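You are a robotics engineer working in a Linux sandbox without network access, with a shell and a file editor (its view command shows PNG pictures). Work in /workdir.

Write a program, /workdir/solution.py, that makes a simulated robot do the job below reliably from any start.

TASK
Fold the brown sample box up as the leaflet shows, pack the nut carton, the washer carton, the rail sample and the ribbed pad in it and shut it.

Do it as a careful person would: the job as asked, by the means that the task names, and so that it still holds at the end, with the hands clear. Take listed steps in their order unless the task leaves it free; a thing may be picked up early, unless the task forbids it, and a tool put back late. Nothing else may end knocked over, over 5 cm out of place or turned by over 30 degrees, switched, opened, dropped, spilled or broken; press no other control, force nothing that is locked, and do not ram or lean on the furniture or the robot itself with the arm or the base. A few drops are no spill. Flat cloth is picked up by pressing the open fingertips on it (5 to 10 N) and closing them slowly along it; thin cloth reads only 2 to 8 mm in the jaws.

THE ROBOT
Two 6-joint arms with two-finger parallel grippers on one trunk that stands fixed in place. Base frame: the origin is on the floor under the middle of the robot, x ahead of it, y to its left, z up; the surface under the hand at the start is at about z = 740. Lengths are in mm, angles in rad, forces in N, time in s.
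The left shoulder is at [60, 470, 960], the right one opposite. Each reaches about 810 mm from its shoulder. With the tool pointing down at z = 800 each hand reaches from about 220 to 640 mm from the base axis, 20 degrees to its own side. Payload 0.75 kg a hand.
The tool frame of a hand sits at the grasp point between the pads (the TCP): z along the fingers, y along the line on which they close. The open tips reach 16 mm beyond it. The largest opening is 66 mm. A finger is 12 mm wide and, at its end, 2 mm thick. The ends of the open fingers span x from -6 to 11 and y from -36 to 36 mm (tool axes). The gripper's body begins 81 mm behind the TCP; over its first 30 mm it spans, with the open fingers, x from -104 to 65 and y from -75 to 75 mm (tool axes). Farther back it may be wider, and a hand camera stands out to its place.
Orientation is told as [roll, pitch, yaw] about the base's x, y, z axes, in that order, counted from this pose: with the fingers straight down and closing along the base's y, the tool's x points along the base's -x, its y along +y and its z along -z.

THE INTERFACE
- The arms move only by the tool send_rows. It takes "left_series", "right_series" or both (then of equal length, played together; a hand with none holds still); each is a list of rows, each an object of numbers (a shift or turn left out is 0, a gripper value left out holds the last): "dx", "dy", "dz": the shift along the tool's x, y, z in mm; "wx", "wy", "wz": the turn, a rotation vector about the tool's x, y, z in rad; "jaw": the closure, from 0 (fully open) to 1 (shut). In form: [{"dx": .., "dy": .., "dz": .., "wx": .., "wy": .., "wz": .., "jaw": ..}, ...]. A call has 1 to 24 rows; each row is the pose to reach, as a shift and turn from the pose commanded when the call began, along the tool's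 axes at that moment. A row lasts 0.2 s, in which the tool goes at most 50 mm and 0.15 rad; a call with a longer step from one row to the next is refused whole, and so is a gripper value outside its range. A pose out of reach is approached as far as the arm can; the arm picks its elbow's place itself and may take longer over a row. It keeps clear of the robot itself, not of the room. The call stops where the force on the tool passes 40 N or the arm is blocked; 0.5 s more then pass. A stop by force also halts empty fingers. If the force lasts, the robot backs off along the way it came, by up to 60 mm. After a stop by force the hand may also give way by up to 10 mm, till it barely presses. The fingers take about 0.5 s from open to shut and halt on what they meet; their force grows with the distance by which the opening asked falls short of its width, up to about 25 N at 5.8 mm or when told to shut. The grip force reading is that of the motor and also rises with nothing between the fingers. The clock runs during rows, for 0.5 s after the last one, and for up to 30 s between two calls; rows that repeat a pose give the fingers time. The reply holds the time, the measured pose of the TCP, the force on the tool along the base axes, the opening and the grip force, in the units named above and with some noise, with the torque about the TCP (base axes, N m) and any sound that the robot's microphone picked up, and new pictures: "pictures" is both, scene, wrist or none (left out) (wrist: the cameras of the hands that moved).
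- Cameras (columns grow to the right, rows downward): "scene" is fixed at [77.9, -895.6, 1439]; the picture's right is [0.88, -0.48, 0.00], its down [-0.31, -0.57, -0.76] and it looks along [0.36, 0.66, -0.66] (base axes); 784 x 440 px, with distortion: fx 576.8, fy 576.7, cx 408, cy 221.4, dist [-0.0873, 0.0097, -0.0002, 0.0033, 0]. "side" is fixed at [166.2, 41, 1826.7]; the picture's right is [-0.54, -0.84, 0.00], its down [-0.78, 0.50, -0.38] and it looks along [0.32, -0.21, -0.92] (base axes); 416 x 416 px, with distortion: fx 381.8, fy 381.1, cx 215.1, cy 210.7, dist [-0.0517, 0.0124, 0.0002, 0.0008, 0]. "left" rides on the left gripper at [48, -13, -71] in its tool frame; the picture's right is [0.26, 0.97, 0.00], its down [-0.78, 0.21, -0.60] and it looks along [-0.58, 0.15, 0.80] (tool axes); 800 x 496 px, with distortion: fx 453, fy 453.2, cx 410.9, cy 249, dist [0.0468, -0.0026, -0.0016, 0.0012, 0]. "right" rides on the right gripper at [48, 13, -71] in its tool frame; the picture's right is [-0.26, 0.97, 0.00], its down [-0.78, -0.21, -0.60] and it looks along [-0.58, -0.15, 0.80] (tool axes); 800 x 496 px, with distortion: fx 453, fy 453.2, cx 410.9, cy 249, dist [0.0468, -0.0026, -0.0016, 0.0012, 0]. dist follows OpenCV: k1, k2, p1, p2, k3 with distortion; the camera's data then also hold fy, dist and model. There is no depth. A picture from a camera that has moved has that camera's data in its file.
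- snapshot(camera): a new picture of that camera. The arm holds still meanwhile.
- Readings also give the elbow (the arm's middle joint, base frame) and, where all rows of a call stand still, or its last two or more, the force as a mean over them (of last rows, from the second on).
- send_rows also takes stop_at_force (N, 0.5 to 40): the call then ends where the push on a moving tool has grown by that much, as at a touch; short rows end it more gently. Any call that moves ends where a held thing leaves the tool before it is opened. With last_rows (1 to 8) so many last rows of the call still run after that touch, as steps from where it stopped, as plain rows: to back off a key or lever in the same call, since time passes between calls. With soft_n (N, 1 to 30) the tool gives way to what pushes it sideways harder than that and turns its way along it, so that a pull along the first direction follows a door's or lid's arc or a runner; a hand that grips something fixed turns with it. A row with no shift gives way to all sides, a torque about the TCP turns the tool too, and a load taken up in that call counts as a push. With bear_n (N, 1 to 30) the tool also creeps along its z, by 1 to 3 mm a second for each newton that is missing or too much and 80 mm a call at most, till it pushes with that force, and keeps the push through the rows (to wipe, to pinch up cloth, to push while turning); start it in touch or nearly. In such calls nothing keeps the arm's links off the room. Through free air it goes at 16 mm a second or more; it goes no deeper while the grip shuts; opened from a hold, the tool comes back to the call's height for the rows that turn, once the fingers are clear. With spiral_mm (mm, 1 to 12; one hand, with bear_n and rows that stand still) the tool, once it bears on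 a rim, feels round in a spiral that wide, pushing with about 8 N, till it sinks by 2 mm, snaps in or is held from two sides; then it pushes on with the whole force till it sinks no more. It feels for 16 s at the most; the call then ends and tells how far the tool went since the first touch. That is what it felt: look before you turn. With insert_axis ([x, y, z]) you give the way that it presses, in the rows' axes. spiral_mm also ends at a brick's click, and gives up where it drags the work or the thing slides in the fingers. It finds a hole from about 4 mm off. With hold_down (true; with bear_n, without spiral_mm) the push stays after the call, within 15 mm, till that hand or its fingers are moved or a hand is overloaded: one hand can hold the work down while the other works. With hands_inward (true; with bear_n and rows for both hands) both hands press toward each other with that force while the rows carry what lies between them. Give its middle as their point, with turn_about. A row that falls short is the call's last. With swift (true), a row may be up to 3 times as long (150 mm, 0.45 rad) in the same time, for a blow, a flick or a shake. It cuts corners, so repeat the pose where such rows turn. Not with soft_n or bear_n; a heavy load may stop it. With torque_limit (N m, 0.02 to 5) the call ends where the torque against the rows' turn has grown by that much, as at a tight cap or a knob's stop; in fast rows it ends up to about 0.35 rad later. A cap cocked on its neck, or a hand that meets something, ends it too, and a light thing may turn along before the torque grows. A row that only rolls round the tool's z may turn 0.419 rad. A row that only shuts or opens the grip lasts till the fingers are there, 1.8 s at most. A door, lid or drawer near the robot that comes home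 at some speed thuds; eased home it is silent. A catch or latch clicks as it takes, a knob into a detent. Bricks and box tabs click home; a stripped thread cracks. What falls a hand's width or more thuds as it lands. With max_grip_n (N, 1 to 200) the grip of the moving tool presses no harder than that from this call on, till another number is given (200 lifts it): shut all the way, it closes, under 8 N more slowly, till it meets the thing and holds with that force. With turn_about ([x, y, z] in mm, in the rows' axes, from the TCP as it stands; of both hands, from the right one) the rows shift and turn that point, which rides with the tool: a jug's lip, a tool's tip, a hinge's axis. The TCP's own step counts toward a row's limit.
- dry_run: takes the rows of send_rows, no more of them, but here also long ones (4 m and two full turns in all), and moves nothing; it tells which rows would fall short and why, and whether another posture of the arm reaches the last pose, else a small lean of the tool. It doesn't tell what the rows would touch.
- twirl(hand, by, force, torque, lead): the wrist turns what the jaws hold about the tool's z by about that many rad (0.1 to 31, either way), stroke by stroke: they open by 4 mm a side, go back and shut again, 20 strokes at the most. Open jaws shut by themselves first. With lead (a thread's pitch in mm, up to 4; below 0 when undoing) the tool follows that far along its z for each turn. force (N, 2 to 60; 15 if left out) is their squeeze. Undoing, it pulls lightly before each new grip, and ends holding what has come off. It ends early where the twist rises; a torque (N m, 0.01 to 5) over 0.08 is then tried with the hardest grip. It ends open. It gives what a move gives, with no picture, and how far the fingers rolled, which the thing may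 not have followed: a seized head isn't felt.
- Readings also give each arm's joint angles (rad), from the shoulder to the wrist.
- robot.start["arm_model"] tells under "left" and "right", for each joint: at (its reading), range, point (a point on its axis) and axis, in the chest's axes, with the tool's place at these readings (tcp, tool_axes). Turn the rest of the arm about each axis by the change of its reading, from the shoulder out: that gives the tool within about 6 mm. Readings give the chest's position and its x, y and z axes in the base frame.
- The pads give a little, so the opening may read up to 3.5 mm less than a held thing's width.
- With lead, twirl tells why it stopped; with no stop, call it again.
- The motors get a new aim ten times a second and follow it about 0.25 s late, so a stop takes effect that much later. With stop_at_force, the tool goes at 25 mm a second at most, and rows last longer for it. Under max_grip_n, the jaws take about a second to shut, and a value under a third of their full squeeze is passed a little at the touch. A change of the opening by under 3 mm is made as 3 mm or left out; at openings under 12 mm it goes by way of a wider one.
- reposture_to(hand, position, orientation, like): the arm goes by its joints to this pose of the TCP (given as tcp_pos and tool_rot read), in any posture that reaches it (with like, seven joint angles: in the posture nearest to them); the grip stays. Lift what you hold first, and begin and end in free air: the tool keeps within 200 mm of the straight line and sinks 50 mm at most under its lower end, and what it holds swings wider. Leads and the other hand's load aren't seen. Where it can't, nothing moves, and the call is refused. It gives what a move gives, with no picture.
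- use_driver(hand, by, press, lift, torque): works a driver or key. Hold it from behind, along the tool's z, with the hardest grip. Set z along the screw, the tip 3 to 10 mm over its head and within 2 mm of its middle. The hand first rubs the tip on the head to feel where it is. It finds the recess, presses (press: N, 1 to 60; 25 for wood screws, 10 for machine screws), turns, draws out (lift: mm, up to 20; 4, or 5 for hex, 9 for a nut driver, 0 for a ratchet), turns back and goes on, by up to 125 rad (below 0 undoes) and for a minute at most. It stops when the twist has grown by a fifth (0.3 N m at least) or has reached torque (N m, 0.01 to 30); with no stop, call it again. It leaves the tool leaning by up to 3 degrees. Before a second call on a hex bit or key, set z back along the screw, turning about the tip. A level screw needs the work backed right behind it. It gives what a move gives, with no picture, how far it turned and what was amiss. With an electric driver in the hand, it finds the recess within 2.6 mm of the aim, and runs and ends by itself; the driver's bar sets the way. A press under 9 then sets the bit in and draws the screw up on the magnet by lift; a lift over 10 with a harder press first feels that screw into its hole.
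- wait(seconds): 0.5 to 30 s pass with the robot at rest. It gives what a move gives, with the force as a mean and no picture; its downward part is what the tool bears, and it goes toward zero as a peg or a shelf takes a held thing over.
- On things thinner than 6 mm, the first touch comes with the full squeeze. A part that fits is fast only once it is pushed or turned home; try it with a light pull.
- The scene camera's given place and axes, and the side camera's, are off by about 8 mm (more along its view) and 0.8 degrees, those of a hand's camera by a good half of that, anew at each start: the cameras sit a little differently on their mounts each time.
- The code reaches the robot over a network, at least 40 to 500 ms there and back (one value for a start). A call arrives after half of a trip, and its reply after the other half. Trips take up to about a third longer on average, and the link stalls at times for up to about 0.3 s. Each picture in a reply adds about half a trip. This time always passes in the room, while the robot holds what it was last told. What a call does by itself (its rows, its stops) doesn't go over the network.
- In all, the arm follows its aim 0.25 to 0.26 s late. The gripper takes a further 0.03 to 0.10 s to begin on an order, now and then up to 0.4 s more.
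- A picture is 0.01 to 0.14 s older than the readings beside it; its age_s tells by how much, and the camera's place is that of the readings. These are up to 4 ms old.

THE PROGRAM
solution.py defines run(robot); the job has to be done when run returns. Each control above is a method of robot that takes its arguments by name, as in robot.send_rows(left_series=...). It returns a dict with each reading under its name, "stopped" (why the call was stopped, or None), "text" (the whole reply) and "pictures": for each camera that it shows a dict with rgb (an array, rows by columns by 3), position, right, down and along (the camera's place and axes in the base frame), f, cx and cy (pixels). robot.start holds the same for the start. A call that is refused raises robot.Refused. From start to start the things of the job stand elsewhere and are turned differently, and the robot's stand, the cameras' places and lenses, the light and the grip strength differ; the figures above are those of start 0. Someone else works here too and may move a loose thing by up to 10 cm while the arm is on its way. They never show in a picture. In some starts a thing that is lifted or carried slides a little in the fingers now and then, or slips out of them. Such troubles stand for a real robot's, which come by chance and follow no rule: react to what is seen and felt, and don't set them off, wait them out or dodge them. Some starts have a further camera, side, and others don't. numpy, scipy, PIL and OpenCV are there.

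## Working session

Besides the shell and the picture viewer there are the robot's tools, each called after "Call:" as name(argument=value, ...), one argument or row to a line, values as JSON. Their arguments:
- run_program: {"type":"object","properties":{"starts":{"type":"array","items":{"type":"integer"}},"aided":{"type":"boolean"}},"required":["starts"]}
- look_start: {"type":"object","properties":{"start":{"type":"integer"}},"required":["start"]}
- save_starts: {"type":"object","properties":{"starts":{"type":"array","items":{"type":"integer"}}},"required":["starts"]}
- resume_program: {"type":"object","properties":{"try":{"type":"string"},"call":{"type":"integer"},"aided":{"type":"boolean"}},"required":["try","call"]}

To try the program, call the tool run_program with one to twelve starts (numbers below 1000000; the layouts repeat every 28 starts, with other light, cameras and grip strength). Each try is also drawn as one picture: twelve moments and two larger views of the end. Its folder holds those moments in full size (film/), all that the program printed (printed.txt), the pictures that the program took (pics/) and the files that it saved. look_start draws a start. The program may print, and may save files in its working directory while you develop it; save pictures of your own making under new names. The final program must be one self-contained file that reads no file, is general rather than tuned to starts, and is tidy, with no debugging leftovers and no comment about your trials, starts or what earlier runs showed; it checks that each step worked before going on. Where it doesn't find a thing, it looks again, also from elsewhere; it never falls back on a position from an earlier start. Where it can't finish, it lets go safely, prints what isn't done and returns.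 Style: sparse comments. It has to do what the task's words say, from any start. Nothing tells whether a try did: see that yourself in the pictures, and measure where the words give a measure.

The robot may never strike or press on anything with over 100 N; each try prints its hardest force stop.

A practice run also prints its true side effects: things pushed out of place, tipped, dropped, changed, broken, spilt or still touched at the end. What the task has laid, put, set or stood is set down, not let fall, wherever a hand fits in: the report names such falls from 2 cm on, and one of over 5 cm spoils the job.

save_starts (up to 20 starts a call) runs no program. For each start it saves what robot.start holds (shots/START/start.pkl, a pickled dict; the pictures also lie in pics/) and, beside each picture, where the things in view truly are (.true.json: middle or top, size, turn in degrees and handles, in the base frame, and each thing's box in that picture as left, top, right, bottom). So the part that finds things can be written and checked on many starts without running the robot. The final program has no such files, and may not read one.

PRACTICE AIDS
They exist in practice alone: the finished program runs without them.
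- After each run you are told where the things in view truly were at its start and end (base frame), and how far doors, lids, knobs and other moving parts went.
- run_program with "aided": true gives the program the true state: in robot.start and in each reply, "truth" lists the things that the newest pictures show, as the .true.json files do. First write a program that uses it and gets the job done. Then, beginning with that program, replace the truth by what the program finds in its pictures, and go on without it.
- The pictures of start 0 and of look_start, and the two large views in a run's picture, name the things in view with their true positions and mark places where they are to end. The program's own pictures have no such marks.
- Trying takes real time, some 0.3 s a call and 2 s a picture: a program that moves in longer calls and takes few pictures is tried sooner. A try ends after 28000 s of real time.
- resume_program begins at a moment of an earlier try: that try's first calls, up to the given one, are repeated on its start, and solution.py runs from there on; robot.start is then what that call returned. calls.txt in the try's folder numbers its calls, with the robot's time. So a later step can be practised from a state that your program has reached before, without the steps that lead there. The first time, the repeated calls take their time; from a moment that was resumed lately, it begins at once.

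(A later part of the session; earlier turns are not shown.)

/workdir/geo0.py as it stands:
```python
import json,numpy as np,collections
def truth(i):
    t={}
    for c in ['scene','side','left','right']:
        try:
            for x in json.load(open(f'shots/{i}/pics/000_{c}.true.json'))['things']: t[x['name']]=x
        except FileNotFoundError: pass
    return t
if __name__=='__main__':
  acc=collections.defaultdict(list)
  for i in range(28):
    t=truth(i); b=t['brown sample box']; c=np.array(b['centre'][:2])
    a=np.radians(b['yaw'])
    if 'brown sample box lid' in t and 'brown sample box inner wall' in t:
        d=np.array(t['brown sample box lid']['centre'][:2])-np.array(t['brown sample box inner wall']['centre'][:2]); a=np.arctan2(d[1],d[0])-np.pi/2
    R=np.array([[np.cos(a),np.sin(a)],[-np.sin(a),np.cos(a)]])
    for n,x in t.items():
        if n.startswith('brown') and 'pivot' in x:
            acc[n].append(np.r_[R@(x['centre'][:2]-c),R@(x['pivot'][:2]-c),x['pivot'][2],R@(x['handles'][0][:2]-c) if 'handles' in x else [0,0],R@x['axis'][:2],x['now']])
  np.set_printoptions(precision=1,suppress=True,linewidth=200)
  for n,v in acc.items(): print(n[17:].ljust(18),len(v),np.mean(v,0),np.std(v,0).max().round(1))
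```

```bash
cd /workdir && cat src/g_fold.py src/z_dev.py src/zz_exp.py
```

```text
    # ------------------------------------------------------------ folding

    def hold(self, hand, u, v, axes, width, force=24.0):
        """Press the box down on the table."""
        self.move({hand: [Way((u, v, 90), axes, width, NO_FORCE, 0), Way((u, v, 10))]})
        self.move({hand: [Way((u, v, CARD)), Way(force=-force * Z)]}, step=3)

    def bracing(self, hand, push):
        """The waypoint at which a holding hand adds that push to its pressing."""
        return Way(force=hand.force[2] * Z + push)

    def lift(self, hand, hinge, out, length, axes, finger, top=60):
        """Raise a flat panel by pressing a finger's pad against its cut edge."""
        holder, edge = hand.mate, hinge + length * out
        self.move({hand: [Way(edge + 6 * out + 75 * Z, axes, OPEN, NO_FORCE, finger), Way(edge + 6 * out + 10 * Z)]})
        self.move({hand: [Way(edge + 4 * out), Way(force=-3 * Z)]}, step=3)
        self.move({hand: [Way(edge, force=-12 * out - 2 * Z)], holder: [self.bracing(holder, 8 * out)]}, step=2)
        self.move({hand: [arc(hinge, out, a, length, 2, 12) for a in np.linspace(3, top, 12)]}, step=length / 16)
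        self.move({hand: [Way(edge + 7 * out + 0.85 * length * np.sin(np.radians(top)) * Z, force=NO_FORCE)],
                   holder: [self.bracing(holder, 0)]}, step=8)
        self.rise(hand, 70)

    def bend(self, hand, hinge, out, length, axes, width, finger, angle, seconds):
        """Reach under a raised panel and push it past its place, since the card springs back."""
        under = [hinge + a * out + z * Z for a, z in ((length + 7, 0.62 * length), (length + 7, 7.5), (length - 2, 7.5),
                                                      (0.78 * length, 0.33 * length), (0.49 * length, 0.58 * length))]
        radius = 0.74 * length
        self.move({hand: [Way(under[0] + 50 * Z, axes, width, NO_FORCE, finger), Way(under[0])]})
        self.move({hand: [Way(at) for at in under[1:]]}, step=6)
        self.move({hand: [arc(hinge, out, a, radius, 3) for a in np.linspace(65, angle, 7)]}, step=6)
        if seconds:
            self.arms.wait(seconds)
        ways = [arc(hinge, out, a, radius) for a in np.linspace(angle - 10, 0.5 * angle - 8, 4)]
        self.move({hand: ways + [Way(hinge + 0.75 * length * out + 78 * Z)]}, step=10)

    def fold(self, hand, name, view, raise_it, bend_it, angle, least):
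        """Lift and bend a panel till it stays at the least angle asked for."""
        bent = False
        for _ in range(2 * TRIES):
            now = self.angles[name]
            if now >= least:
                return
            self.unsure = [name] + [other for other in PANELS if PANELS[other].parent == name and now >= 17]
            if now < 17:
                raise_it()
            else:
                angle = min(angle + (least + 3 - now) / 0.6, angle + 14, 170) if bent and now > 45 else angle
                bend_it(angle)
                bent = True
            self.look(hand, view)
        raise Trouble(f'the {name if isinstance(name, str) else name[0]} does not stay up')

    def hold_floor(self, hand):
        """Hold the floor with one hand, after the other has made way."""
        sign = 1 if hand is self.aft else -1
        for each in self.arms.hands:
            self.rise(each, 90)
        self.move({self.fore: [FRONT_VIEW], self.aft: [LID_VIEW]})
        self.hold(hand, 0, 22 * sign, tool(90, 0, 32 * sign), 20)

    def fold_sides(self):
        self.hold_floor(self.aft)
        self.look(self.fore, FRONT_VIEW)
        for s in (1, -1):
            hinge, axes = PANELS['side', s].hinge, tool(90, 8 * s, -16 - 6 * s)
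            self.fold(self.fore, ('side', s), SIDE_VIEWS[s],
                      lambda: self.lift(self.fore, hinge - 5 * V, s * U, 48.6, axes, -s),
                      lambda angle: self.bend(self.fore, hinge - 40 * V, s * U, 48.6, axes, OPEN, -s, angle, 15), 153, 83)

    def push_ear(self, hand, s, end):
        corner, axes = np.array([100 * s, 73.3 * end, 0]), tool(90, 3 * s, 30 * end)

        def way(angle, push=0.0, radius=42, height=13):
            along, round_ = heading(angle, end * V, -s * U), heading(angle + 90, end * V, -s * U)
            at = corner + radius * along + height * Z - 4 * abs(np.sin(np.radians(angle))) * round_
            return Way(at, axes, OPEN, push * round_, -s)

        self.move({hand: [way(-40, 0, 47, 80), way(-40, 0, 47)]})
        self.move({hand: [way(a, min(a / 40, 3)) for a in np.linspace(0, 135 if end < 0 else 128, 10)]}, step=7)
        self.arms.wait(8)
        self.move({hand: [way(90), way(50), way(50, 0, 50, 75)]}, step=12)
        # Turning the ear in bends its side outward a little.
        self.move({hand: [Way((125 * s, 40 * end, 75)), Way((125 * s, 40 * end, 30))]})
        self.move({hand: [Way((96 * s, 40 * end, 30), force=-2 * s * U)]}, step=5)
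        self.move({hand: [Way((115 * s, 40 * end, 30), force=NO_FORCE), Way((115 * s, 40 * end, 80))]}, step=8)

    def fold_ears(self):
        for hand, end, kind, view in ((self.fore, -1, 'front ear', FRONT_VIEW), (self.aft, 1, 'back ear', BACK_VIEW)):
            if not hand.mate.force.any():
                self.hold_floor(hand.mate)
                self.look(hand, view)
            for s in (-1, 1):
                for _ in range(TRIES):
                    if self.angles[kind, s] > 45:
                        break
                    self.unsure = [(kind, s)]
                    self.push_ear(hand, s, end)
                    self.look(hand, view)
                if self.angles[kind, s] <= 45:
                    raise Trouble(f'a {kind} does not stay in')

    def raise_front(self):
        """Stand the front panel up, crease its top and let it spring back."""
        hand, holder, hinge = self.fore, self.aft, PANELS['front wall'].hinge
        top = hinge + WALL * Z
        self.move({hand: [Way((0, -186, 80), tool(0, 0, -12), OPEN, NO_FORCE, -1), Way((0, -183, 30))]})
        self.move({hand: [Way((0, -186, 6), tool(0, 0, -45)), Way((0, -180, 2)), Way((0, -163, 3))]}, step=8)
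        steps = ((10, 86), (25, 85), (40, 84), (55, 76), (70, 72), (80, 72), (90, 72))
        self.move({hand: [arc(hinge, -V, a, r, 2) for a, r in steps], holder: [self.bracing(holder, -2 * V)]}, step=7)
        steps = ((92, 6, 3), (110, 8, 3), (135, 8, 2))
        self.move({hand: [arc(top, -V, a, 23, *f) for a, *f in steps], holder: [self.bracing(holder, -5 * V)]}, step=3)
        self.move({hand: [arc(top, -V, a, 24, 7) for a in (160, 185)], holder: [self.bracing(holder, 0)]}, step=3)
        self.move({hand: [arc(top, -V, 205, 26, 10)._replace(axes=tool(0, 0, -25))]}, step=3)
        self.arms.wait(5)
        ways = [arc(top, -V, a, 25) for a in (180, 150, 120)]
        ways += [arc(hinge, -V, a, r)._replace(axes=tool(0, 0, -45)) for a, r in ((80, 68), (60, 62), (35, 55))]
        self.move({hand: ways}, step=8)

    def roll_front(self):
        """Roll the inner wall over the ears between the two fingers, and pinch till its tabs click."""
        hand, holder, hinge = self.fore, self.aft, PANELS['front wall'].hinge
        steps = ((35, 42, 45, 0), (55, 42, 46, 3), (65, 42, 48, 3), (76, 41, 50, 3), (87, 40, 50, 3))
        self.move({hand: [arc(hinge, -V, a, r, push)._replace(axes=tool(0, 0, -lean)) for a, r, lean, push in steps],
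                   holder: [self.bracing(holder, -2 * V)]}, step=5)
        steps = ((38, 46, 46, 2, 0), (30, 28, 44, 1, 2), (21, 14, 38, 1, 3), (14, 4, 30, 1, 2))
        for z, lean, width, push, press in steps:
            self.move({hand: [Way((0, -79, z), tool(0, 0, -lean), width, (0, push, -press))]}, step=4, twist=0.07)
        self.move({hand: [Way((0, -78, 11), tool(0), 24, NO_FORCE)]}, step=4, twist=0.07)
        clicks = self.arms.clicks
        self.move({hand: [Way((0, -72, 12), width=10, finger=0), Way(width=0)], holder: [self.bracing(holder, 0)]},
                  step=5, hold=3)
        self.arms.wait(5)
        for lean in (-8, 6, -12):
            if self.arms.clicks >= clicks + 2:
                break
            self.move({hand: [Way((0, -73, 15), tool(0, 0, lean), force=3 * Z)]}, step=5, twist=0.05, hold=3)
            self.move({hand: [Way((0, -73, 12), tool(0), force=NO_FORCE)]}, step=5, twist=0.05, hold=3)
        self.move({hand: [Way(width=30)]}, hold=2)
        self.rise(hand, 95)

    def fold_front(self):
        hand, view = self.fore, FRONT_VIEW._replace(at=(0, -210, 150))
        self.hold_floor(self.aft)
        self.look(hand, view)
        for _ in range(2 * TRIES):
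            if self.angles['front wall'] > 82:
                return
            if self.angles['front wall'] < 20 and self.angles['inner wall'] < 8:
                self.unsure = ['inner wall']
                self.lift(hand, -126.1 * V, -V, 50, tool(0, 0, -12), -1, 46)
                self.look(hand, view)
                continue
            self.unsure = ['front wall']
            if self.angles['front wall'] < 20:
                self.move({self.aft: [Way(force=NO_FORCE), Way((0, 22, 12)), Way((0, 35, 12), tool(90, 0, 35)),
                                      Way((0, 35, CARD)), Way(force=-26 * Z)]}, step=4)
                self.raise_front()
            else:
                self.move({hand: [Way((0, -150, 90), tool(0, 0, -45), OPEN, NO_FORCE, -1), Way((0, -130, 25))]})
            self.roll_front()
            self.angles.update({'front wall': 90, 'wall top': 80, 'inner wall': 99})
            self.look(hand, FRONT_VIEW)
        raise Trouble('the front wall does not latch')

    def crease_lid(self):
        """Turn the wings and the flap in while the table still backs the lid."""
        hand = self.aft
        for each in self.arms.hands:
            self.rise(each, 90)
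        self.move({hand: [LID_VIEW], self.fore: [Way((0, 0, 130), tool(90, 0, -20), 40)]})
        self.hold(self.fore, 0, 154, tool(90, 0, -36), 40)
        self.look(hand, LID_VIEW)
        for s in (1, -1):
            hinge, axes = PANELS['wing', s].hinge, tool(90, 3 * s, 24)
            self.fold(hand, ('wing', s), WING_VIEWS[s],
                      lambda: self.lift(hand, hinge + 195 * V, s * U, 39.6, axes, -s),
                      lambda angle: self.bend(hand, hinge + 218 * V, s * U, 39.6, axes, OPEN, -s, angle, 8), 159, 89)
        # A flap that is bent only part way presses on the front wall, and that keeps the lid shut.
        hinge = PANELS['flap'].hinge
        self.fold(hand, 'flap', LID_VIEW, lambda: self.lift(hand, hinge, V, 39.3, tool(0, 0, 8), 1),
                  lambda angle: self.bend(hand, hinge, V, 39.3, tool(0, 0, 22), 30, 1, angle, 0), 115, 52)

    def raise_lid(self):
        """Slide a finger under the flap's fold, and stand the back wall up by the lid."""
        hand, holder = self.aft, self.fore
        self.move({hand: [Way((0, 325, 200), tool(0, 0, 38), OPEN, NO_FORCE, 1), Way((0, 320, 90)), Way((0, 312, 14))]})
        self.move({hand: [Way((0, 284, 5)), Way((0, 276, 0)), Way(force=-2 * Z)]}, step=8)
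        self.move({hand: [Way((0, 266, 0), force=(0, -6, -1))], holder: [self.bracing(holder, 4 * V)]}, step=3)
        self.move({hand: [Way((0, 250, 5), tool(0, 0, 45), force=NO_FORCE)], holder: [self.bracing(holder, 0)]}, step=4)
        self.move({hand: [lid_way(wall, 17, 120) for wall in (5, 15, 30, 45, 60, 75, 85, 90)]}, step=10)
        self.move({hand: [lid_way(75, 10, 120, 0), lid_way(60, 0, 120, 0), Way((0, 235, 195)), Way((0, 330, 225))]}, step=12)

    def fold_back(self):
        for each in self.arms.hands:
            self.rise(each, 100)
        for _ in range(TRIES):
            if self.angles['back wall'] > 28:
                return
            self.move({self.fore: [Way((0, 0, 130), tool(90, 0, -15)), Way((0, -10, 130), tool(-90, 0, -15))]})
            self.hold(self.fore, 0, -15, tool(-90, 0, -15), 50)
            self.look(self.aft, LID_VIEW)
            self.unsure = ['back wall']
            self.raise_lid()
            self.rise(self.fore, 100)
            self.look(self.fore, FRONT_VIEW)
        raise Trouble('the back wall does not stay up')

    def shut(self):
        fore, aft = self.fore, self.aft

        def behind(wall, lid, radius):
            return lid_way(wall, lid, radius)._replace(axes=tool(90, 0, 55 - 0.15 * max(lid - 10, 0)))

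        self.look(fore, FRONT_VIEW)
        start = lid_way(self.angles['back wall'] - 8, self.angles['lid'], 122, 0).at
        self.move({aft: [Way((0, 330, 225), tool(90, 0, 55), 50, NO_FORCE, 0), Way(start + 70 * V + 40 * Z), Way(start)],
                   fore: [Way((0, -70, 110), tool(-90, 0, -35), 60, NO_FORCE, 0), Way((0, -70, 57))]})
        self.move({fore: [Way((0, -70, 51), force=-12 * Z)]}, step=3)
        self.move({aft: [behind(50, 8, 122), behind(70, 10, 122), behind(85, 12, 110), behind(90, 30, 85)]}, step=10)
        self.move({aft: [behind(90, 42, 70), behind(90, 54, 60)]}, step=6)
        self.move({fore: [Way(force=NO_FORCE), Way((0, -85, 62)), Way((0, -130, 95)),
                          Way((0, -130, 150), tool(0, 0, -10), 42, finger=1)]})
        self.move({aft: [behind(90, 58, 60)]}, step=8)
        self.move({fore: [corner_way(50, 62, 0), corner_way(60, 62, 0)]}, step=6)
        self.move({aft: [Way((0, 40, 100), force=NO_FORCE), Way((0, 100, 70), tool(90, 0, 35)), Way((0, 100, 38))]})
        self.move({aft: [Way((0, 81, 38), force=-V)]}, step=4)
        for lid, flap, push in ((63, 80, 1), (66, 95, 2), (70, 105, 2.5), (75, 105, 2.5), (79, 102, 2.5)):
            self.move({fore: [corner_way(lid, flap, push)], aft: [Way(force=-(push + 0.5) * V)]}, step=3, twist=0.07)
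        self.move({fore: [Way((0, -44, 74), tool(0, 0, -12), 48, -Z)], aft: [Way(force=-V)]}, step=10)
        self.move({fore: [Way((0, -46, 51), force=-5 * Z)]}, step=4)
        self.arms.wait(10)
        self.move({aft: [Way((0, 100, 45), force=NO_FORCE), Way((0, 250, 150))]}, step=15)
        self.rise(fore, 110)
        self.angles.update({'back wall': 88, 'lid': 92, 'flap': 88})
        self.unsure = ['lid']
        self.look(fore, FRONT_VIEW)


# ================================================================ DEV
import pickle, sys, traceback, time
np.set_printoptions(precision=1, suppress=True, linewidth=200)
LOG = open('out.txt', 'w')
def say(*a): print(*a, file=LOG, flush=True)
NAMES = {'left side': ('side', -1), 'right side': ('side', 1), 'left front ear': ('front ear', -1), 'right front ear': ('front ear', 1),
         'left back ear': ('back ear', -1), 'right back ear': ('back ear', 1), 'left lid wing': ('wing', -1), 'right lid wing': ('wing', 1), 'lid flap': 'flap'}
def caller():
    out = []
    for f in traceback.extract_stack():
        if f.name not in ('move', 'send', 'call', 'caller', 'view', 'run', 'wait', '<module>', '<listcomp>', 'spy_view', 'wrapper') and f.filename == caller.__code__.co_filename: out.append(f'{f.name}:{f.lineno}')
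    return out[-1] if out else '-'
class Spy:
    def __init__(s, robot): s.robot = robot; s.start = robot.start; s.log = []; s.ang = {}; s.things = {}; s.job = None; s.views = []; s.t = 0; s.note(robot.start)
    def note(s, r):
        t = r.get('truth'); o = []
        for x in (t['things'] if isinstance(t, dict) else t or []):
            n = x['name'][17:]; old = s.things.get(x['name']); s.things[x['name']] = x
            if 'now' in x:
                if abs(x['now'] - s.ang.get(n, 0)) > 1.5: o.append(f"{n}={x['now']:.0f}"); s.ang[n] = x['now']
            elif x['name'] in ('brown sample box', 'nut carton', 'washer carton', 'rail sample', 'ribbed pad', 'leaflet'):
                k = f"{x['name'].split()[-1 if x['name'][0] == 'b' else 0]} {[int(c) for c in x['centre']]} {x.get('yaw', 0):.0f}/{x.get('tilt')}"
                if k != s.ang.get(x['name']): o.append(k); s.ang[x['name']] = k
        if o: say('      truth', ', '.join(o))
    def __getattr__(s, name):
        def call(**k):
            r = getattr(s.robot, name)(**k); s.t = r.get('time_s', s.t)
            d = {a: b for a, b in r.items() if a != 'pictures'}; d['call'] = name; d['pictures'] = {c: {a: b for a, b in p.items() if a != 'rgb'} for c, p in r.get('pictures', {}).items()}
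            if s.job: d['sent'] = {h.name: h.sent for h in s.job.arms.hands}; d['slack'] = {h.name: h.slack for h in s.job.arms.hands}
            s.log.append(d)
            for l in r['text'].split('\n'):
                if l and not re.match(r'(stop|time_s|left_|right_|chest |taken|\w+ joints allow)', l): say('   !', l[:200])
            if r.get('stopped'): say('   STOP', r['stopped'][:100])
            s.note(r); return r
        return call
def spy_on(robot):
    spy = Spy(robot); move, view = Arms.move, Arms.view
    def wrapper(arms, frame, paths, **k):
        try: move(arms, frame, paths, **k)
        finally:
            o = []
            for h in paths:
                p, R = h.tip(); o.append(f"{h.name[0]} {frame.local(h.aim[0] + h.aim[1][:, 1] * h.finger * h.width / 2).round()} lag {(p - h.aim[0]) @ frame.axes} w{h.opening}")
                if spy.log: spy.log[-1].setdefault('qerr', {})[h.name] = (h.joints(p, R) - h.joints(*h.aim), h.joints(*h.aim), h.slack, h.force, h.lag(h.links(h.joints(*h.aim))[0][3]))
            say(f'#{len(spy.log)} {caller()} t={spy.t}', ' | '.join(o))
    def spy_view(arms, hand):
        v = view(arms, hand); j = spy.job; v.n = len(spy.log)
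        spy.views.append(dict(n=v.n, hand=hand.name, opening=hand.opening, offsets=hand.offsets, mount_error=hand.mount_error, green=hand.green, box=j.box and (*j.box.pose, j.box.flip), angles=dict(j.angles), things=dict(spy.things), by=caller()))
        return v
    Arms.move, Arms.view = wrapper, spy_view
    return spy
def report(job):
    say('CAL box', job.box.pose[:2], np.degrees(job.box.pose[2]).round(1), job.box.flip, 'sightings', len(job.calibration.sightings), 'mounts', len(job.calibration.mounts))
    for h in job.arms.hands: say('   ', h.name, h.offsets.round(3).tolist(), h.mount_error[:3], np.degrees(h.mount_error[3:]))
def dump_state(job):
    A = job.arms; hs = {h.name: {k: v for k, v in vars(h).items() if k != 'mate'} for h in A.hands}
    fr = lambda f: (*f.pose, f.flip)
    return dict(hands=hs, box=fr(job.box), angles=dict(job.angles), unsure=list(job.unsure), free=np.packbits(job.free), clicks=A.clicks,
                places={i.name: (fr(s.frame), s.size) for i, s in job.places.items()}, packed=[i.name for i in job.packed])
def load_state(robot, spy, S):
    job = Job.__new__(Job); A = Arms.__new__(Arms); A.robot = spy; A.clicks = S['clicks']; hs = []
    for n in ('left', 'right'): h = Hand.__new__(Hand); vars(h).update(S['hands'][n]); hs.append(h)
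    A.left, A.right = A.hands = tuple(hs); A.left.mate, A.right.mate = A.right, A.left
    init = Arms.__new__; keep = Arms.__init__
    Arms.__new__ = staticmethod(lambda c, r: A); Arms.__init__ = lambda s, r: None
    job.__init__(spy); Arms.__init__ = keep
    by = {i.name: i for i in ITEMS}
    job.box = Frame(*S['box']); job.angles = S['angles']; job.unsure = S['unsure']; job.free = np.unpackbits(S['free'])[:MAP_X.size].reshape(MAP_X.shape) > 0
    job.places = {by[n]: Sighting(Frame(*f), size, 1) for n, (f, size) in S['places'].items()}; job.packed = [by[n] for n in S['packed']]
    job.fore, job.aft = (A.right, A.left)[::job.box.flip]
    return job
STATE = None
def run(robot):
    spy = spy_on(robot); spy.states = {}
    if STATE:
        import base64, zlib
        S = pickle.loads(zlib.decompress(base64.b64decode(STATE))); job = spy.job = load_state(robot, spy, S); spy.log = [{}] * S['n']
    else: job = spy.job = Job(spy)
    try: experiment(job, spy)
    except Exception: say(traceback.format_exc())
    finally: pickle.dump(dict(log=spy.log, views=spy.views, states=spy.states, final={h.name: (h.offsets, h.mount_error) for h in job.arms.hands}), open('log.pkl', 'wb'))
def watch(job, spy):
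    look = job.look
    def wrapper(hand, way):
        unknown = job.unsure; view = look(hand, way); T = {NAMES.get(k[17:], k[17:]): v.get('now') for k, v in spy.things.items()}; fl = lambda n: (n[0], n[1] * job.box.flip) if isinstance(n, tuple) else n
        say('LOOK', len(spy.log), job.box.pose[:2], np.degrees(job.box.pose[2]).round(1), ' '.join(f"{''.join(map(str, n))}={a:.0f}/{T.get(fl(n)) or 0:.0f}{'?' * (n in unknown)}" for n, a in job.angles.items() if n in unknown or abs(a - (T.get(fl(n)) or a)) > 5.5))
        spy.states[len(spy.log)] = dump_state(job)
        return view
    job.look = wrapper
def steps(job, spy, first=0, last=99):
    L = [job.place_blank, job.fold_sides, job.fold_ears, job.fold_front, job.crease_lid, job.fold_back] + [(lambda i=i: job.pack(i)) for i in ITEMS] + [job.shut]
    for k, step in list(enumerate(L))[first:last]:
        say('STEP', k, step.__name__, len(spy.log)); spy.states[len(spy.log)] = dump_state(job); step()
def experiment(job, spy):
    watch(job, spy)
    job.find_things(); report(job); say({i.name: s.frame.pose[:2].round() for i, s in job.places.items()})
    steps(job, spy)
```

```bash
cd /workdir && cat fake2.py fakephys.py; cat lay.py; python3 lay.py
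```

```text
import sys,os,pickle,numpy as np,cv2,col
from geo0 import truth
from fitout import boxpose
WD=os.environ.get('FKDIR','/workdir'); os.chdir(WD); G={'__name__':'x'}; exec(compile(open('/workdir/solution.py').read(),'solution.py','exec'),G); os.chdir('/workdir'); globals().update({k:v for k,v in G.items() if k[0]!='_'})
SIZES={'nut carton':((62,42,19),(110,70,160)),'washer carton':((62,42,19),(220,190,40)),'rail sample':((80,20,20),(190,195,195)),'ribbed pad':((45,45,18),(25,25,27))}
LEAF=col.Hull('leaflet',col.bx((-210,210),(-97,97),(0,265)),15)
INV={v:k for k,v in NAMES.items()}
class Fake:
    def __init__(s,st):
        s.start=pickle.load(open(f'shots/{st}/start.pkl','rb')); s.H={n:Hand(n,s.start) for n in ('left','right')}; s.r=dict(s.start,pictures={},text='',stopped=None); s.t=0
        x,y,a=boxpose(st); s.box=Frame(x,y,wrap(a,np.pi),1 if np.cos(a)>0 else -1); s.ang={}; t=truth(st)
        s.items={n:Frame(*t[n]['centre'][:2],np.radians(t[n]['yaw'])) for n in SIZES}; s.held={}; s.res={}; s.z={n:0 for n in SIZES}
        s.shapes={n:Shape([prism(rectangle(-a/2,a/2,-b/2,b/2),c)]) for n,((a,b,c),_) in SIZES.items()}
        s.leaf=t.get('leaflet')
    def send_rows(s,**k):
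        r=dict(s.r); tracks={}
        for n,h in s.H.items():
            if n+'_series' not in k: continue
            a=np.array([[0]*7]+[[w[x] for x in ROW_KEYS] for w in k[n+'_series']],float); Q=Rotation.from_rotvec(a[:,3:6]); p,R=h.sent
            assert len(a)<=25 and norm(np.diff(a[:,:3],axis=0),axis=1).max()<=50 and (Q[:-1].inv()*Q[1:]).magnitude().max()<=.15 and 0<=a[:,6].min() and a[:,6].max()<=1
            qs=np.array([h.inverse(p+R@x[:3],R@turn(x[3:6])) for x in a]); jump=abs(np.diff(qs,axis=0)).max()
            if jump>.4 or qs[:,4].min()<.36: print('   wrist',n,G['caller'](),jump.round(2),qs[:,4].min().round(2))
            p,R=h.sent=p+R@a[-1,:3],R@turn(a[-1,3:6]); tip,ax=s.job_hand(n).aim if s.final else (p+R@TIP,R)
            w=66*(1-a[-1,6])
            for m,f in s.items.items():
                if norm(f.origin[:2]-tip[:2])<15 and tip[2]<760+s.z[m] and w<SIZES[m][0][1] and n not in s.held: s.held[n]=(m,ax.T@(f.origin+s.z[m]*Z-tip),ax.T@f.axes)
            if n in s.held:
                m,d,A=s.held[n]; o=tip+ax@d; A=ax@A; s.items[m]=Frame(o[0],o[1],np.arctan2(A[1,0],A[0,0])); s.z[m]=max(o[2]-740,0)
                if w>SIZES[m][0][1]: del s.held[n]
                else: w=SIZES[m][0][1]-1
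            q=h.inverse(p,R)+s.job_hand(n).lag(p-200*R[:,2]); p,R=h.forward(q)
            r[n+'_tcp_pos']=p; r[n+'_tool_rot']=Rotation.from_matrix(R@tool(0)).as_euler('xyz'); r[n+'_gripper_width']=w; h.read(r)
        s.t+=.2*len(a)+.5; r['time_s']=round(s.t,1); s.r=r; return r
    final=False
    def job_hand(s,n): return getattr(s.job.arms,n)
    def wait(s,seconds): s.t+=seconds; return s.r
    def snapshot(s,camera):
        h=s.H[camera]; pic=dict(s.start['pictures'][camera]); c,a=h.camera(h.inverse(*h.reading),np.zeros(6),np.zeros(6)); pic.update(position=c,right=a[:,0],down=a[:,1],along=a[:,2])
        v=View.__new__(View); v.lens=pic; v.size=(496,800); v.hand=h; v.opening=h.opening; im=np.zeros((496,800,3),np.uint8)+np.uint8([88,110,87])
        P=in_camera((c,a),s.box,panel_poses(s.ang)); pts=BOX.placed(P)[0]; px=v.project(pts); W=panel_poses(s.ang)
        for k in sorted(range(len(PANELS)),key=lambda k:-(norm(pts[BOX.part==k].mean(0))+1000*(k==0))):
            m=np.zeros(v.size,np.uint8); sel=(BOX.part==k)&(pts[:,2]>10)
            if sel.any(): fill_hull(m,px[sel]); im[m>0]=np.array((185,160,125))*(0.75+0.25*abs(W[0][k][2,2])+0.1*abs(W[0][k][0,2]))
        for n,f in s.items.items(): im[s.shapes[n].silhouette(v,in_camera((c,a),f,(np.eye(3)[None],s.z[n]*Z[None])))>0]=SIZES[n][1]
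        im[FINGERS.silhouette(v,v.fingers(np.zeros(6)))>0]=(35,36,39); pic['rgb']=im; cv2.imwrite(WD+'/last.png',im[...,::-1])
        return dict(pictures={camera:pic},text='',stopped=None)
def check(fk,arms,rows):
    B=col.box(fk.box.origin,fk.box.axes*[1,1,1],{INV.get(k,k):v for k,v in fk.ang.items()}); res={}
    def put(d,pre,lim):
        for k,v in d.items():
            k=pre+(k if isinstance(k,str) else '/'.join(k))
            if v<lim: res[k]=min(v,res.get(k,99))
    n=max([len(r) for r in rows.values()])
    for i in sorted(set(list(range(0,n,2))+[n-1])):
        H={}
        for h in arms.hands:
            p,R,w=rows[h][min(i,len(rows[h])-1)] if h in rows else (*h.aim,h.width); q=h.joints(p,R); H[h]=col.hand(h.name,p-R@TIP,R,w,h.links(q)[0][2])
            if h in rows and i<len(rows[h]):
                t=h.name[0]+':'; put(col.dist(H[h],[(col.PLAT,np.zeros(3),np.eye(3))]),t,15); put(col.low(H[h][2:]),t+'low ',15); put(col.dist(H[h][2:],B),t,8)
                if fk.leaf: put(col.dist(H[h],[(LEAF,np.array([*fk.leaf['centre'][:2],740.]),turn(np.radians(fk.leaf['yaw'])*Z))]),t,25)
                if p[2]>740+60: put(col.dist(H[h][:2],B[1:]),t,6)
        put(col.dist(*H.values()),'LR:',14)
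    if res: print(G['caller'](),' '.join(f'{k}={v:.0f}' for k,v in sorted(res.items(),key=lambda x:x[1])[:5]))
if __name__=='__main__':
    fk=Fake(int(sys.argv[1])); rows={}; joints=Hand.joints; plan=Hand.plan; mv=Arms.move; init=Job.__init__
    def plan2(h,*a):
        log=[]; links=h.links; old=Hand.lean_in
        def spy(s,p,R): R=old(s,p,R); log.append((p,R)); return R
        Hand.lean_in=spy
        try: out=plan(h,*a)
        finally: Hand.lean_in=old
        rows[h]=[(*h.forward(h.inverse(p,R)),66*(1-j)) for p,R,j in out]; k=[]
        for p,R,w in rows[h]:
            j=min(range(len(log)),key=lambda j:norm(log[j][0]-p-R@TIP)+50*norm(log[j][1]-R)); k.append((*log[j],w))
        rows[h]=k; return out
    def mv2(arms,*a,**k):
        rows.clear(); mv(arms,*a,**k)
        if len(sys.argv)>2: check(fk,arms,rows)
    def init2(j,r): init(j,r); fk.job=j
    if len(sys.argv)>2: Hand.plan=plan2
    Arms.move=mv2; Job.__init__=init2
    exec(open('fakephys.py').read())
    G['run'](fk); G['LOG'].close(); o=open(WD+'/out.txt').read(); print(o[o.index('Traceback'):] if 'Traceback' in o else '\n'.join(l for l in o.split('\n') if l[:1] not in '# '), 'time',fk.t)
def after(name,fn):
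    if not hasattr(Job,name): return
    old=getattr(Job,name)
    def wrapper(j,*a,**k): r=old(j,*a,**k); fn(j,*a,**k); return r
    setattr(Job,name,wrapper)
after('drag',lambda j:setattr(fk,'box',j.box))
def name_of(hinge,out):
    if abs(out[0]): return ('wing' if hinge[1]>100 else 'side',int(out[0]))
    return 'flap' if out[1]>0 else 'inner wall'
after('lift',lambda j,h,hinge,out,*a:fk.ang.update({name_of(hinge,out):28 if out[1]>=0 else 15}))
after('bend',lambda j,h,hinge,out,*a:fk.ang.update({name_of(hinge,out):91 if out[0] else 62}))
after('push_ear',lambda j,h,s,e:fk.ang.update({('front ear' if e<0 else 'back ear',s):72}))
after('raise_front',lambda j:fk.ang.update({'front wall':90,'wall top':80,'inner wall':99,('front ear',1):90,('front ear',-1):90}))
_lw=G['lid_way']
def lid_way(a,c,*r):
    if (a,c)==(60,0): fk.ang.update({'back wall':45,'lid':4})
    if c==58: fk.ang.update({'back wall':88,'lid':92,'flap':88})
    return _lw(a,c,*r)
G['lid_way']=lid_way
from fitout import *
import sys
H=np.array([[75.2,306.9],[86.9,267.8],[92.2,267.6],[92.4,260.6],[131.6,245.2],[131.6,174.1],[117.4,148.2],[104.6,135.0],[91.9,130.5],[99.4,128.6],[132.4,128.6],[142.4,108.7],[142.4,73.3],[144.9,73.3],[144.9,-73.3],[143,-73.3],[143,-111.8],[133,-131.8],[99.5,-131.8],[93,-132],[92,-176.1],[0,-176.1]])
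OUT=np.vstack([H,H[::-1]*[-1,1]])
ims=[]
for i in range(28):
    t=truth(i); b=boxpose(i); row=f'{i:2d} box {b[0]:.0f},{b[1]:.0f},{np.degrees(b[2]):.0f}'
    for n in ('nut carton','washer carton','rail sample','ribbed pad'):
        if n not in t: row+=' | -'; continue
        c=t[n]['centre']; d=np.array(c[:2])-[60,470*np.sign(c[1])]; a=(t[n]['yaw']-np.degrees(np.arctan2(d[1],d[0]))+90)%180-90
        row+=f' | {n[:3]} {c[0]:.0f},{c[1]:.0f} d{np.linalg.norm(d):.0f} a{a:.0f}'
    print(row)
    import os
    c=loadpic(f'shots/{i}/pics/000_side.png' if os.path.exists(f'shots/{i}/pics/000_side.png') else f'shots/{i}/pics/000_scene.png')
    s=.3; im=rect(c,(0,0),-np.pi/2,(-600,600),(100,900),s,740)
    px=lambda P:np.stack([(600-P[...,1])*s,(900-P[...,0])*s],-1).round().astype(np.int32)
    rev=abs(b[2])>2
    cv2.polylines(im,[px(W(np.array([402,45,np.radians(188)]) if rev else np.array([402,-45,np.radians(-8)]),OUT))],True,(255,255,0))
    for n in ('nut carton','washer carton','rail sample','ribbed pad'):
        if n in t: cv2.circle(im,tuple(map(int,px(np.array(t[n]['centre'])))),10,(0,0,255))
    ims.append(im)
cv2.imwrite('v/m.png',mont(ims,5,1,list(range(28))))
print(set(n for i in range(28) for n in truth(i) if not n.startswith('brown')))
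 0 box 525,-217,9 | nut 461,194 d487 a63 | was 630,160 d649 a32 | rai 594,-459 d534 a69 | rib 308,-489 d249 a12
 1 box 460,-121,16 | nut 544,323 d506 a32 | was 658,238 d641 a48 | rai 714,-398 d658 a-88 | rib 451,-405 d396 a86
 2 box 441,-92,28 | nut 297,236 d333 a-33 | was 601,251 d584 a2 | rai 302,-297 d297 a-78 | rib 562,-405 d506 a-66
 3 box 390,-62,6 | nut 319,375 d276 a-50 | was 584,323 d544 a-12 | rai 486,-370 d438 a62 | rib 588,-308 d552 a74
 4 box 463,-226,14 | nut 635,306 d598 a-48 | was 329,159 d411 a30 | rai 354,-466 d294 a-7 | rib 532,-494 d473 a27
 5 box 362,-121,9 | nut 423,237 d431 a-63 | was 543,234 d538 a27 | rai 424,-364 d379 a11 | rib 515,-359 d468 a-3
 6 box 395,54,-161 | nut 394,311 d370 a-30 | was 544,268 d524 a-55 | rai 280,-317 d268 a36 | rib 676,-353 d627 a42
 7 box 346,-161,-0 | nut 545,228 d542 a47 | was 404,347 d365 a-69 | rai 376,-385 d327 a82 | rib 545,-321 d507 a-16
 8 box 396,34,13 | nut 561,354 d514 a53 | was 450,396 d397 a-71 | rai 393,-331 d361 a-28 | rib 591,-336 d548 a-9
 9 box 368,-15,30 | nut 570,212 d572 a-57 | was 452,323 d419 a83 | rai 403,-355 d362 a-71 | rib 601,-263 d579 a-18
10 box 419,-126,2 | nut 635,244 d618 a-29 | was 436,244 d439 a34 | rai 662,-346 d615 a-39 | rib 541,-360 d493 a-76
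11 box 428,-189,-17 | nut 355,132 d449 a41 | was 482,213 d494 a79 | rai 307,-397 d258 a40 | rib 760,-336 d713 a16
12 box 420,-125,-20 | nut 431,298 d409 a-59 | was 438,410 d383 a17 | rai 574,-359 d526 a21 | rib 483,-395 d430 a48
13 box 439,-20,-6 | nut 444,424 d387 a49 | was 607,364 d557 a-20 | rai 484,-284 d463 a18 | rib 621,-373 d569 a3
14 box 422,-78,24 | nut 563,189 d576 a-61 | was 479,245 d476 a15 | rai 571,-382 d519 a4 | rib 446,-411 d390 a50
15 box 409,-120,3 | nut 449,279 d433 a66 | was 594,213 d593 a26 | rai 354,-354 d316 a-46 | rib 558,-402 d503 a31
16 box 376,-80,31 | nut 307,253 d329 a-9 | was 523,269 d505 a-59 | rai 304,-340 d276 a10 | rib 540,-375 d489 a-2
17 box 433,-69,13 | nut 297,290 d298 a-10 | was 631,256 d610 a41 | rai 353,-321 d329 a8 | rib 526,-329 d487 a78
18 box 445,13,-13 | nut 370,394 d319 a-88 | was 457,367 d410 a-44 | rai 542,-270 d522 a-51 | rib 573,-351 d527 a74
19 box 380,-118,159 | nut 382,148 d455 a80 | was 324,278 d326 a79 | rai 537,-373 d487 a-76 | rib 436,-452 d376 a66
20 box 396,-31,9 | nut 701,294 d665 a-69 | was 557,275 d534 a-61 | rai 384,-423 d327 a-4 | rib 555,-273 d533 a29
21 box 354,-187,38 | nut 587,223 d582 a82 | was 471,313 d440 a29 | rai 333,-471 d273 a-50 | rib 516,-478 d456 a-61
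22 box 391,-27,-1 | nut 401,390 d350 a-61 | was 616,335 d572 a-45 | rai 299,-327 d279 a45 | rib 593,-235 d583 a-69
23 box 427,13,36 | nut 413,371 d367 a63 | was 578,340 d534 a87 | rai 678,-265 d651 a29 | rib 521,-248 d512 a-24
24 box 402,-45,-8 | nut 432,356 d389 a9 | was 293,285 d298 a-21 | rai 441,-330 d406 a49 | rib 659,-319 d618 a-40
25 box 452,12,-16 | nut 569,337 d526 a-7 | was 329,338 d300 a-3 | rai 564,-270 d542 a-53 | rib 464,-322 d430 a-84
26 box 415,-32,32 | nut 579,363 d530 a-52 | was 410,302 d388 a-44 | rai 505,-317 d471 a-42 | rib 516,-414 d459 a-62
27 box 404,-105,-26 | nut 320,334 d293 a-74 | was 530,357 d483 a-11 | rai 360,-376 d314 a1 | rib 613,-315 d574 a-11
{'washer carton', 'rail sample', 'trestle foot', 'post cap', 'leaflet', 'ribbed pad', 'nut carton', 'trestle post'}
```

```bash
cd /workdir && cat col.py | head -60; nproc; for i in 6 13 15 17 20 23 11 21 4; do echo "== $i"; tail -n 12 /tmp/fk/$i/log | cut -c1-200; done
```

```text
import numpy as np, cv2, itertools
from scipy.spatial import ConvexHull
from scipy.spatial.transform import Rotation as Rot
def rv(w): return Rot.from_rotvec(w).as_matrix()
class Hull:
    def __init__(s,name,V,sp=5):
        s.name=name; s.V=V=np.array(V,float); h=ConvexHull(V); E=np.unique(h.equations.round(6),axis=0); s.E=E
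        on=np.abs(V@E[:,:3].T+E[:,3])<1e-3; s.faces=[]; pts=[]
        for k in range(len(E)):
            i=np.where(on[:,k])[0]; c=V[i].mean(0); a=V[i[0]]-c; b=np.cross(E[k,:3],a); i=i[np.argsort(np.arctan2((V[i]-c)@b,(V[i]-c)@a))]; s.faces.append(i)
            for m,n in zip(i,np.roll(i,1)):
                if m<n: pts.append(np.linspace(V[m],V[n],int(np.linalg.norm(V[m]-V[n])/sp)+2))
        s.P=np.vstack(pts); s.c=V.mean(0); s.r=np.linalg.norm(V-s.c,axis=1).max()
def bx(x,y,z): return list(itertools.product(x,y,z))
def finger(sg): return Hull('finger'+'+-'[sg<0],[(x,sg*y,z) for z,xs,ys in((16,(-1.6,6.8),(0,.3)),(15,(-2,8.4),(.1,2.2)),(-20,(-15,15),(3.5,18)),(-40,(-21,20),(5,25)),(-68,(-27,26),(6,26))) for x in xs for y in ys],3)
FING={1:finger(1),-1:finger(-1)}
BODY=[Hull('rail',bx((-34,24),(-75,75),(-110,-68))),Hull('mount',bx((-112,-60),(-23,23),(-138,-88))),Hull('bracket',bx((-60,-30),(-18,18),(-130,-92))),Hull('wrist',bx((-35,35),(-30,30),(-230,-110)))]
STALK={s:Hull('stalk',bx((24,65),(13*s-10,13*s+10),(-100,-68))) for s in (1,-1)}
FORE=Hull('fore',bx((-32,32),(-32,32),(-20,320)),10)
PLAT=Hull('platform',bx((-200,180),(-700,700),(600,833)),15)
def hand(h,p,R,w,elbow=None):
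    o=[(FING[s],p+R[:,1]*s*w/2,R) for s in (1,-1)]+[(b,p,R) for b in BODY+[STALK[1 if h=='right' else -1]]]
    if elbow is not None:
        z=(p-200*R[:,2]-elbow); z/=np.linalg.norm(z); y=np.cross([0,0,1],z); y/=np.linalg.norm(y); o.append((FORE,elbow,np.c_[np.cross(y,z),y,z]))
    return o
def rect(u0,u1,v0,v1): return [(u0,v0),(u1,v0),(u1,v1),(u0,v1)]
PAN={'floor':(None,None,None,rect(-96.3,96.3,-76.6,76.6)),
 'front wall':('floor',(0,-76.6),(-1,0),rect(-93,93,-124.6,-76.6)),'wall top':('front wall',(0,-124.6),(-1,0),rect(-93,93,-131.5,-124.6)),'inner wall':('wall top',(0,-131.5),(-1,0),rect(-92,92,-176.1,-131.5)),
 'back wall':('floor',(0,76.6),(1,0),rect(-92,92,76.6,124.5)),'lid':('back wall',(0,124.5),(1,0),rect(-92,92,124.5,267.6)),'lid flap':('lid',(0,267.6),(1,0),[(-86.9,267.6),(86.9,267.6),(75.2,306.9),(-75.2,306.9)])}
for n,s in (('right',1),('left',-1)):
    m=lambda P:[(s*u,v) for u,v in P]
    PAN[n+' side']=('floor',(96.3*s,0),(0,-s),m(rect(96.3,144.9,-73.3,73.3)))
    PAN[n+' front ear']=(n+' side',(0,-73.3),(-1,0),m([(99.5,-73.3),(143,-73.3),(143,-111.8),(133,-131.8),(99.5,-131.8)]))
    PAN[n+' back ear']=(n+' side',(0,73.3),(1,0),m([(99.4,73.3),(142.4,73.3),(142.4,108.7),(132.4,128.6),(99.4,128.6)]))
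    PAN[n+' lid wing']=('lid',(92*s,0),(0,-s),m([(91.9,130.5),(104.6,135),(117.4,148.2),(131.6,174.1),(131.6,245.2),(92.4,260.6)]))
PH={n:Hull(n,[(u,v,z) for u,v in P[3] for z in (0,3)]) for n,P in PAN.items()}
def box(bp,bR,ang):
    T={}
    for n,(par,o,ax,_) in PAN.items():
        if par is None: T[n]=(bp,bR); continue
        p,R=T[par]; o=np.array([*o,1.4]); Q=rv(np.radians(ang.get(n,0))*np.array([*ax,0.])); T[n]=(p+R@(o-Q@o),R@Q)
    return [(PH[n],*T[n]) for n in PAN]
def d1(a,b):
    P=(a[0].P@a[2].T+a[1]-b[1])@b[2]; return (P@b[0].E[:,:3].T+b[0].E[:,3]).max(1).min()
def dist(A,B,lim=40):
    o={}
    for a in A:
        for b in B:
            if np.linalg.norm(a[1]+a[2]@a[0].c-b[1]-b[2]@b[0].c)-a[0].r-b[0].r<lim:
                d=min(d1(a,b),d1(b,a))
                if d<lim: o[a[0].name,b[0].name]=d
    return o
def low(A): return {a[0].name:(a[0].V@a[2][2]+a[1][2]).min()-740 for a in A}
def draw(groups,c,az,el,sc=1.3,size=(460,400)):
    a,e=np.radians([az,el]); d=-np.array([np.cos(e)*np.cos(a),np.cos(e)*np.sin(a),np.sin(e)]); r=np.array([-np.sin(a),np.cos(a),0]); dn=np.cross(d,r)
    im=np.full((size[1],size[0],3),255,np.uint8); zb=np.full(im.shape[:2],1e9); Y,X=np.mgrid[:size[1],:size[0]]
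    for G,col in groups:
        for H,p,R in G:
            V=H.V@R.T+p-c; U=np.c_[V@r*sc+size[0]/2,V@dn*sc+size[1]/2]
            for E,f in zip(H.E,H.faces):
2
== 6
    ~~~~~~~~~~~~~~~^^
  File "solution.py", line 1132, in place_blank
    self.clear_way()
    ~~~~~~~~~~~~~~^^
  File "solution.py", line 1051, in clear_way
    hand, grasp = self.approach(item)
                  ~~~~~~~~~~~~~^^^^^^
  File "solution.py", line 978, in approach
    raise Trouble(f'the {item.name} could not be approached')
x.Trouble: the rail sample could not be approached

 time 80.90000000000003
== 13
         ~~~~~~~~~~^^^^^^^^^^
  File "solution.py", line 1461, in experiment
    for item in ITEMS: say('STEP', item.name); job.pack(item)
                                               ~~~~~~~~^^^^^^
  File "solution.py", line 1066, in pack
    hand, grasp = self.approach(item)
                  ~~~~~~~~~~~~~^^^^^^
  File "solution.py", line 978, in approach
    raise Trouble(f'the {item.name} could not be approached')
x.Trouble: the nut carton could not be approached

 time 619.0999999999993
== 15
    ~~~~~~~~~~~~~~~^^
  File "solution.py", line 1132, in place_blank
    self.clear_way()
    ~~~~~~~~~~~~~~^^
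  File "solution.py", line 1051, in clear_way
    hand, grasp = self.approach(item)
                  ~~~~~~~~~~~~~^^^^^^
  File "solution.py", line 978, in approach
    raise Trouble(f'the {item.name} could not be approached')
x.Trouble: the nut carton could not be approached

 time 65.09999999999998
== 17
    ~~~~~~~~~~~~~~~^^
  File "solution.py", line 1132, in place_blank
    self.clear_way()
    ~~~~~~~~~~~~~~^^
  File "solution.py", line 1051, in clear_way
    hand, grasp = self.approach(item)
                  ~~~~~~~~~~~~~^^^^^^
  File "solution.py", line 978, in approach
    raise Trouble(f'the {item.name} could not be approached')
x.Trouble: the nut carton could not be approached

 time 118.40000000000005
== 20
    ~~~~~~~~~~~~~~~^^
  File "solution.py", line 1132, in place_blank
    self.clear_way()
    ~~~~~~~~~~~~~~^^
  File "solution.py", line 1051, in clear_way
    hand, grasp = self.approach(item)
                  ~~~~~~~~~~~~~^^^^^^
  File "solution.py", line 978, in approach
    raise Trouble(f'the {item.name} could not be approached')
x.Trouble: the nut carton could not be approached

 time 64.6
== 23
    ~~~~~~~~~^^^^^^^^^^^^^^^^^^^
  File "solution.py", line 1041, in park
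    self.grip(hand, item, grasp)
    ~~~~~~~~~^^^^^^^^^^^^^^^^^^^
  File "solution.py", line 984, in grip
    self.check_held(hand, item)
    ~~~~~~~~~~~~~~~^^^^^^^^^^^^
  File "solution.py", line 990, in check_held
    raise Trouble(f'the {item.name} is not in the fingers')
x.Trouble: the rail sample is not in the fingers

 time 33.699999999999996
== 11
    ~~~~~~~~~~~~~~~^^
  File "solution.py", line 1132, in place_blank
    self.clear_way()
    ~~~~~~~~~~~~~~^^
  File "solution.py", line 1051, in clear_way
    hand, grasp = self.approach(item)
                  ~~~~~~~~~~~~~^^^^^^
  File "solution.py", line 978, in approach
    raise Trouble(f'the {item.name} could not be approached')
x.Trouble: the ribbed pad could not be approached

 time 163.20000000000007
== 21
                  ~~^^^^^^^^^^^^^
  File "solution.py", line 254, in move
    rows = {hand: hand.plan(frame, ways, step, twist) for hand, ways in paths.items()}
                  ~~~~~~~~~^^^^^^^^^^^^^^^^^^^^^^^^^^
  File "/workdir/fake2.py", line 70, in plan2
    try: out=plan(h,*a)
             ~~~~^^^^^^
  File "solution.py", line 221, in plan
    raise Trouble(f'the {self.name} arm would pass a joint limit')
x.Trouble: the left arm would pass a joint limit

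 time 69.49999999999999
== 4
LOOK 265 [400.3 -46.1] -8.1 back wall=45/0?
STEP nut carton
LOOK 284 [400.9 -45.6] -8.0 
STEP washer carton
LOOK 304 [400.3 -45.9] -8.2 
STEP rail sample
LOOK 319 [400.  -47.2] -8.1 
STEP ribbed pad
LOOK 334 [400.9 -46.9] -8.0 
STEP shut
LOOK 336 [400.4 -46.1] -8.1 
LOOK 359 [400.1 -46.2] -8.1 lid=108/0? time 807.6999999999996
```

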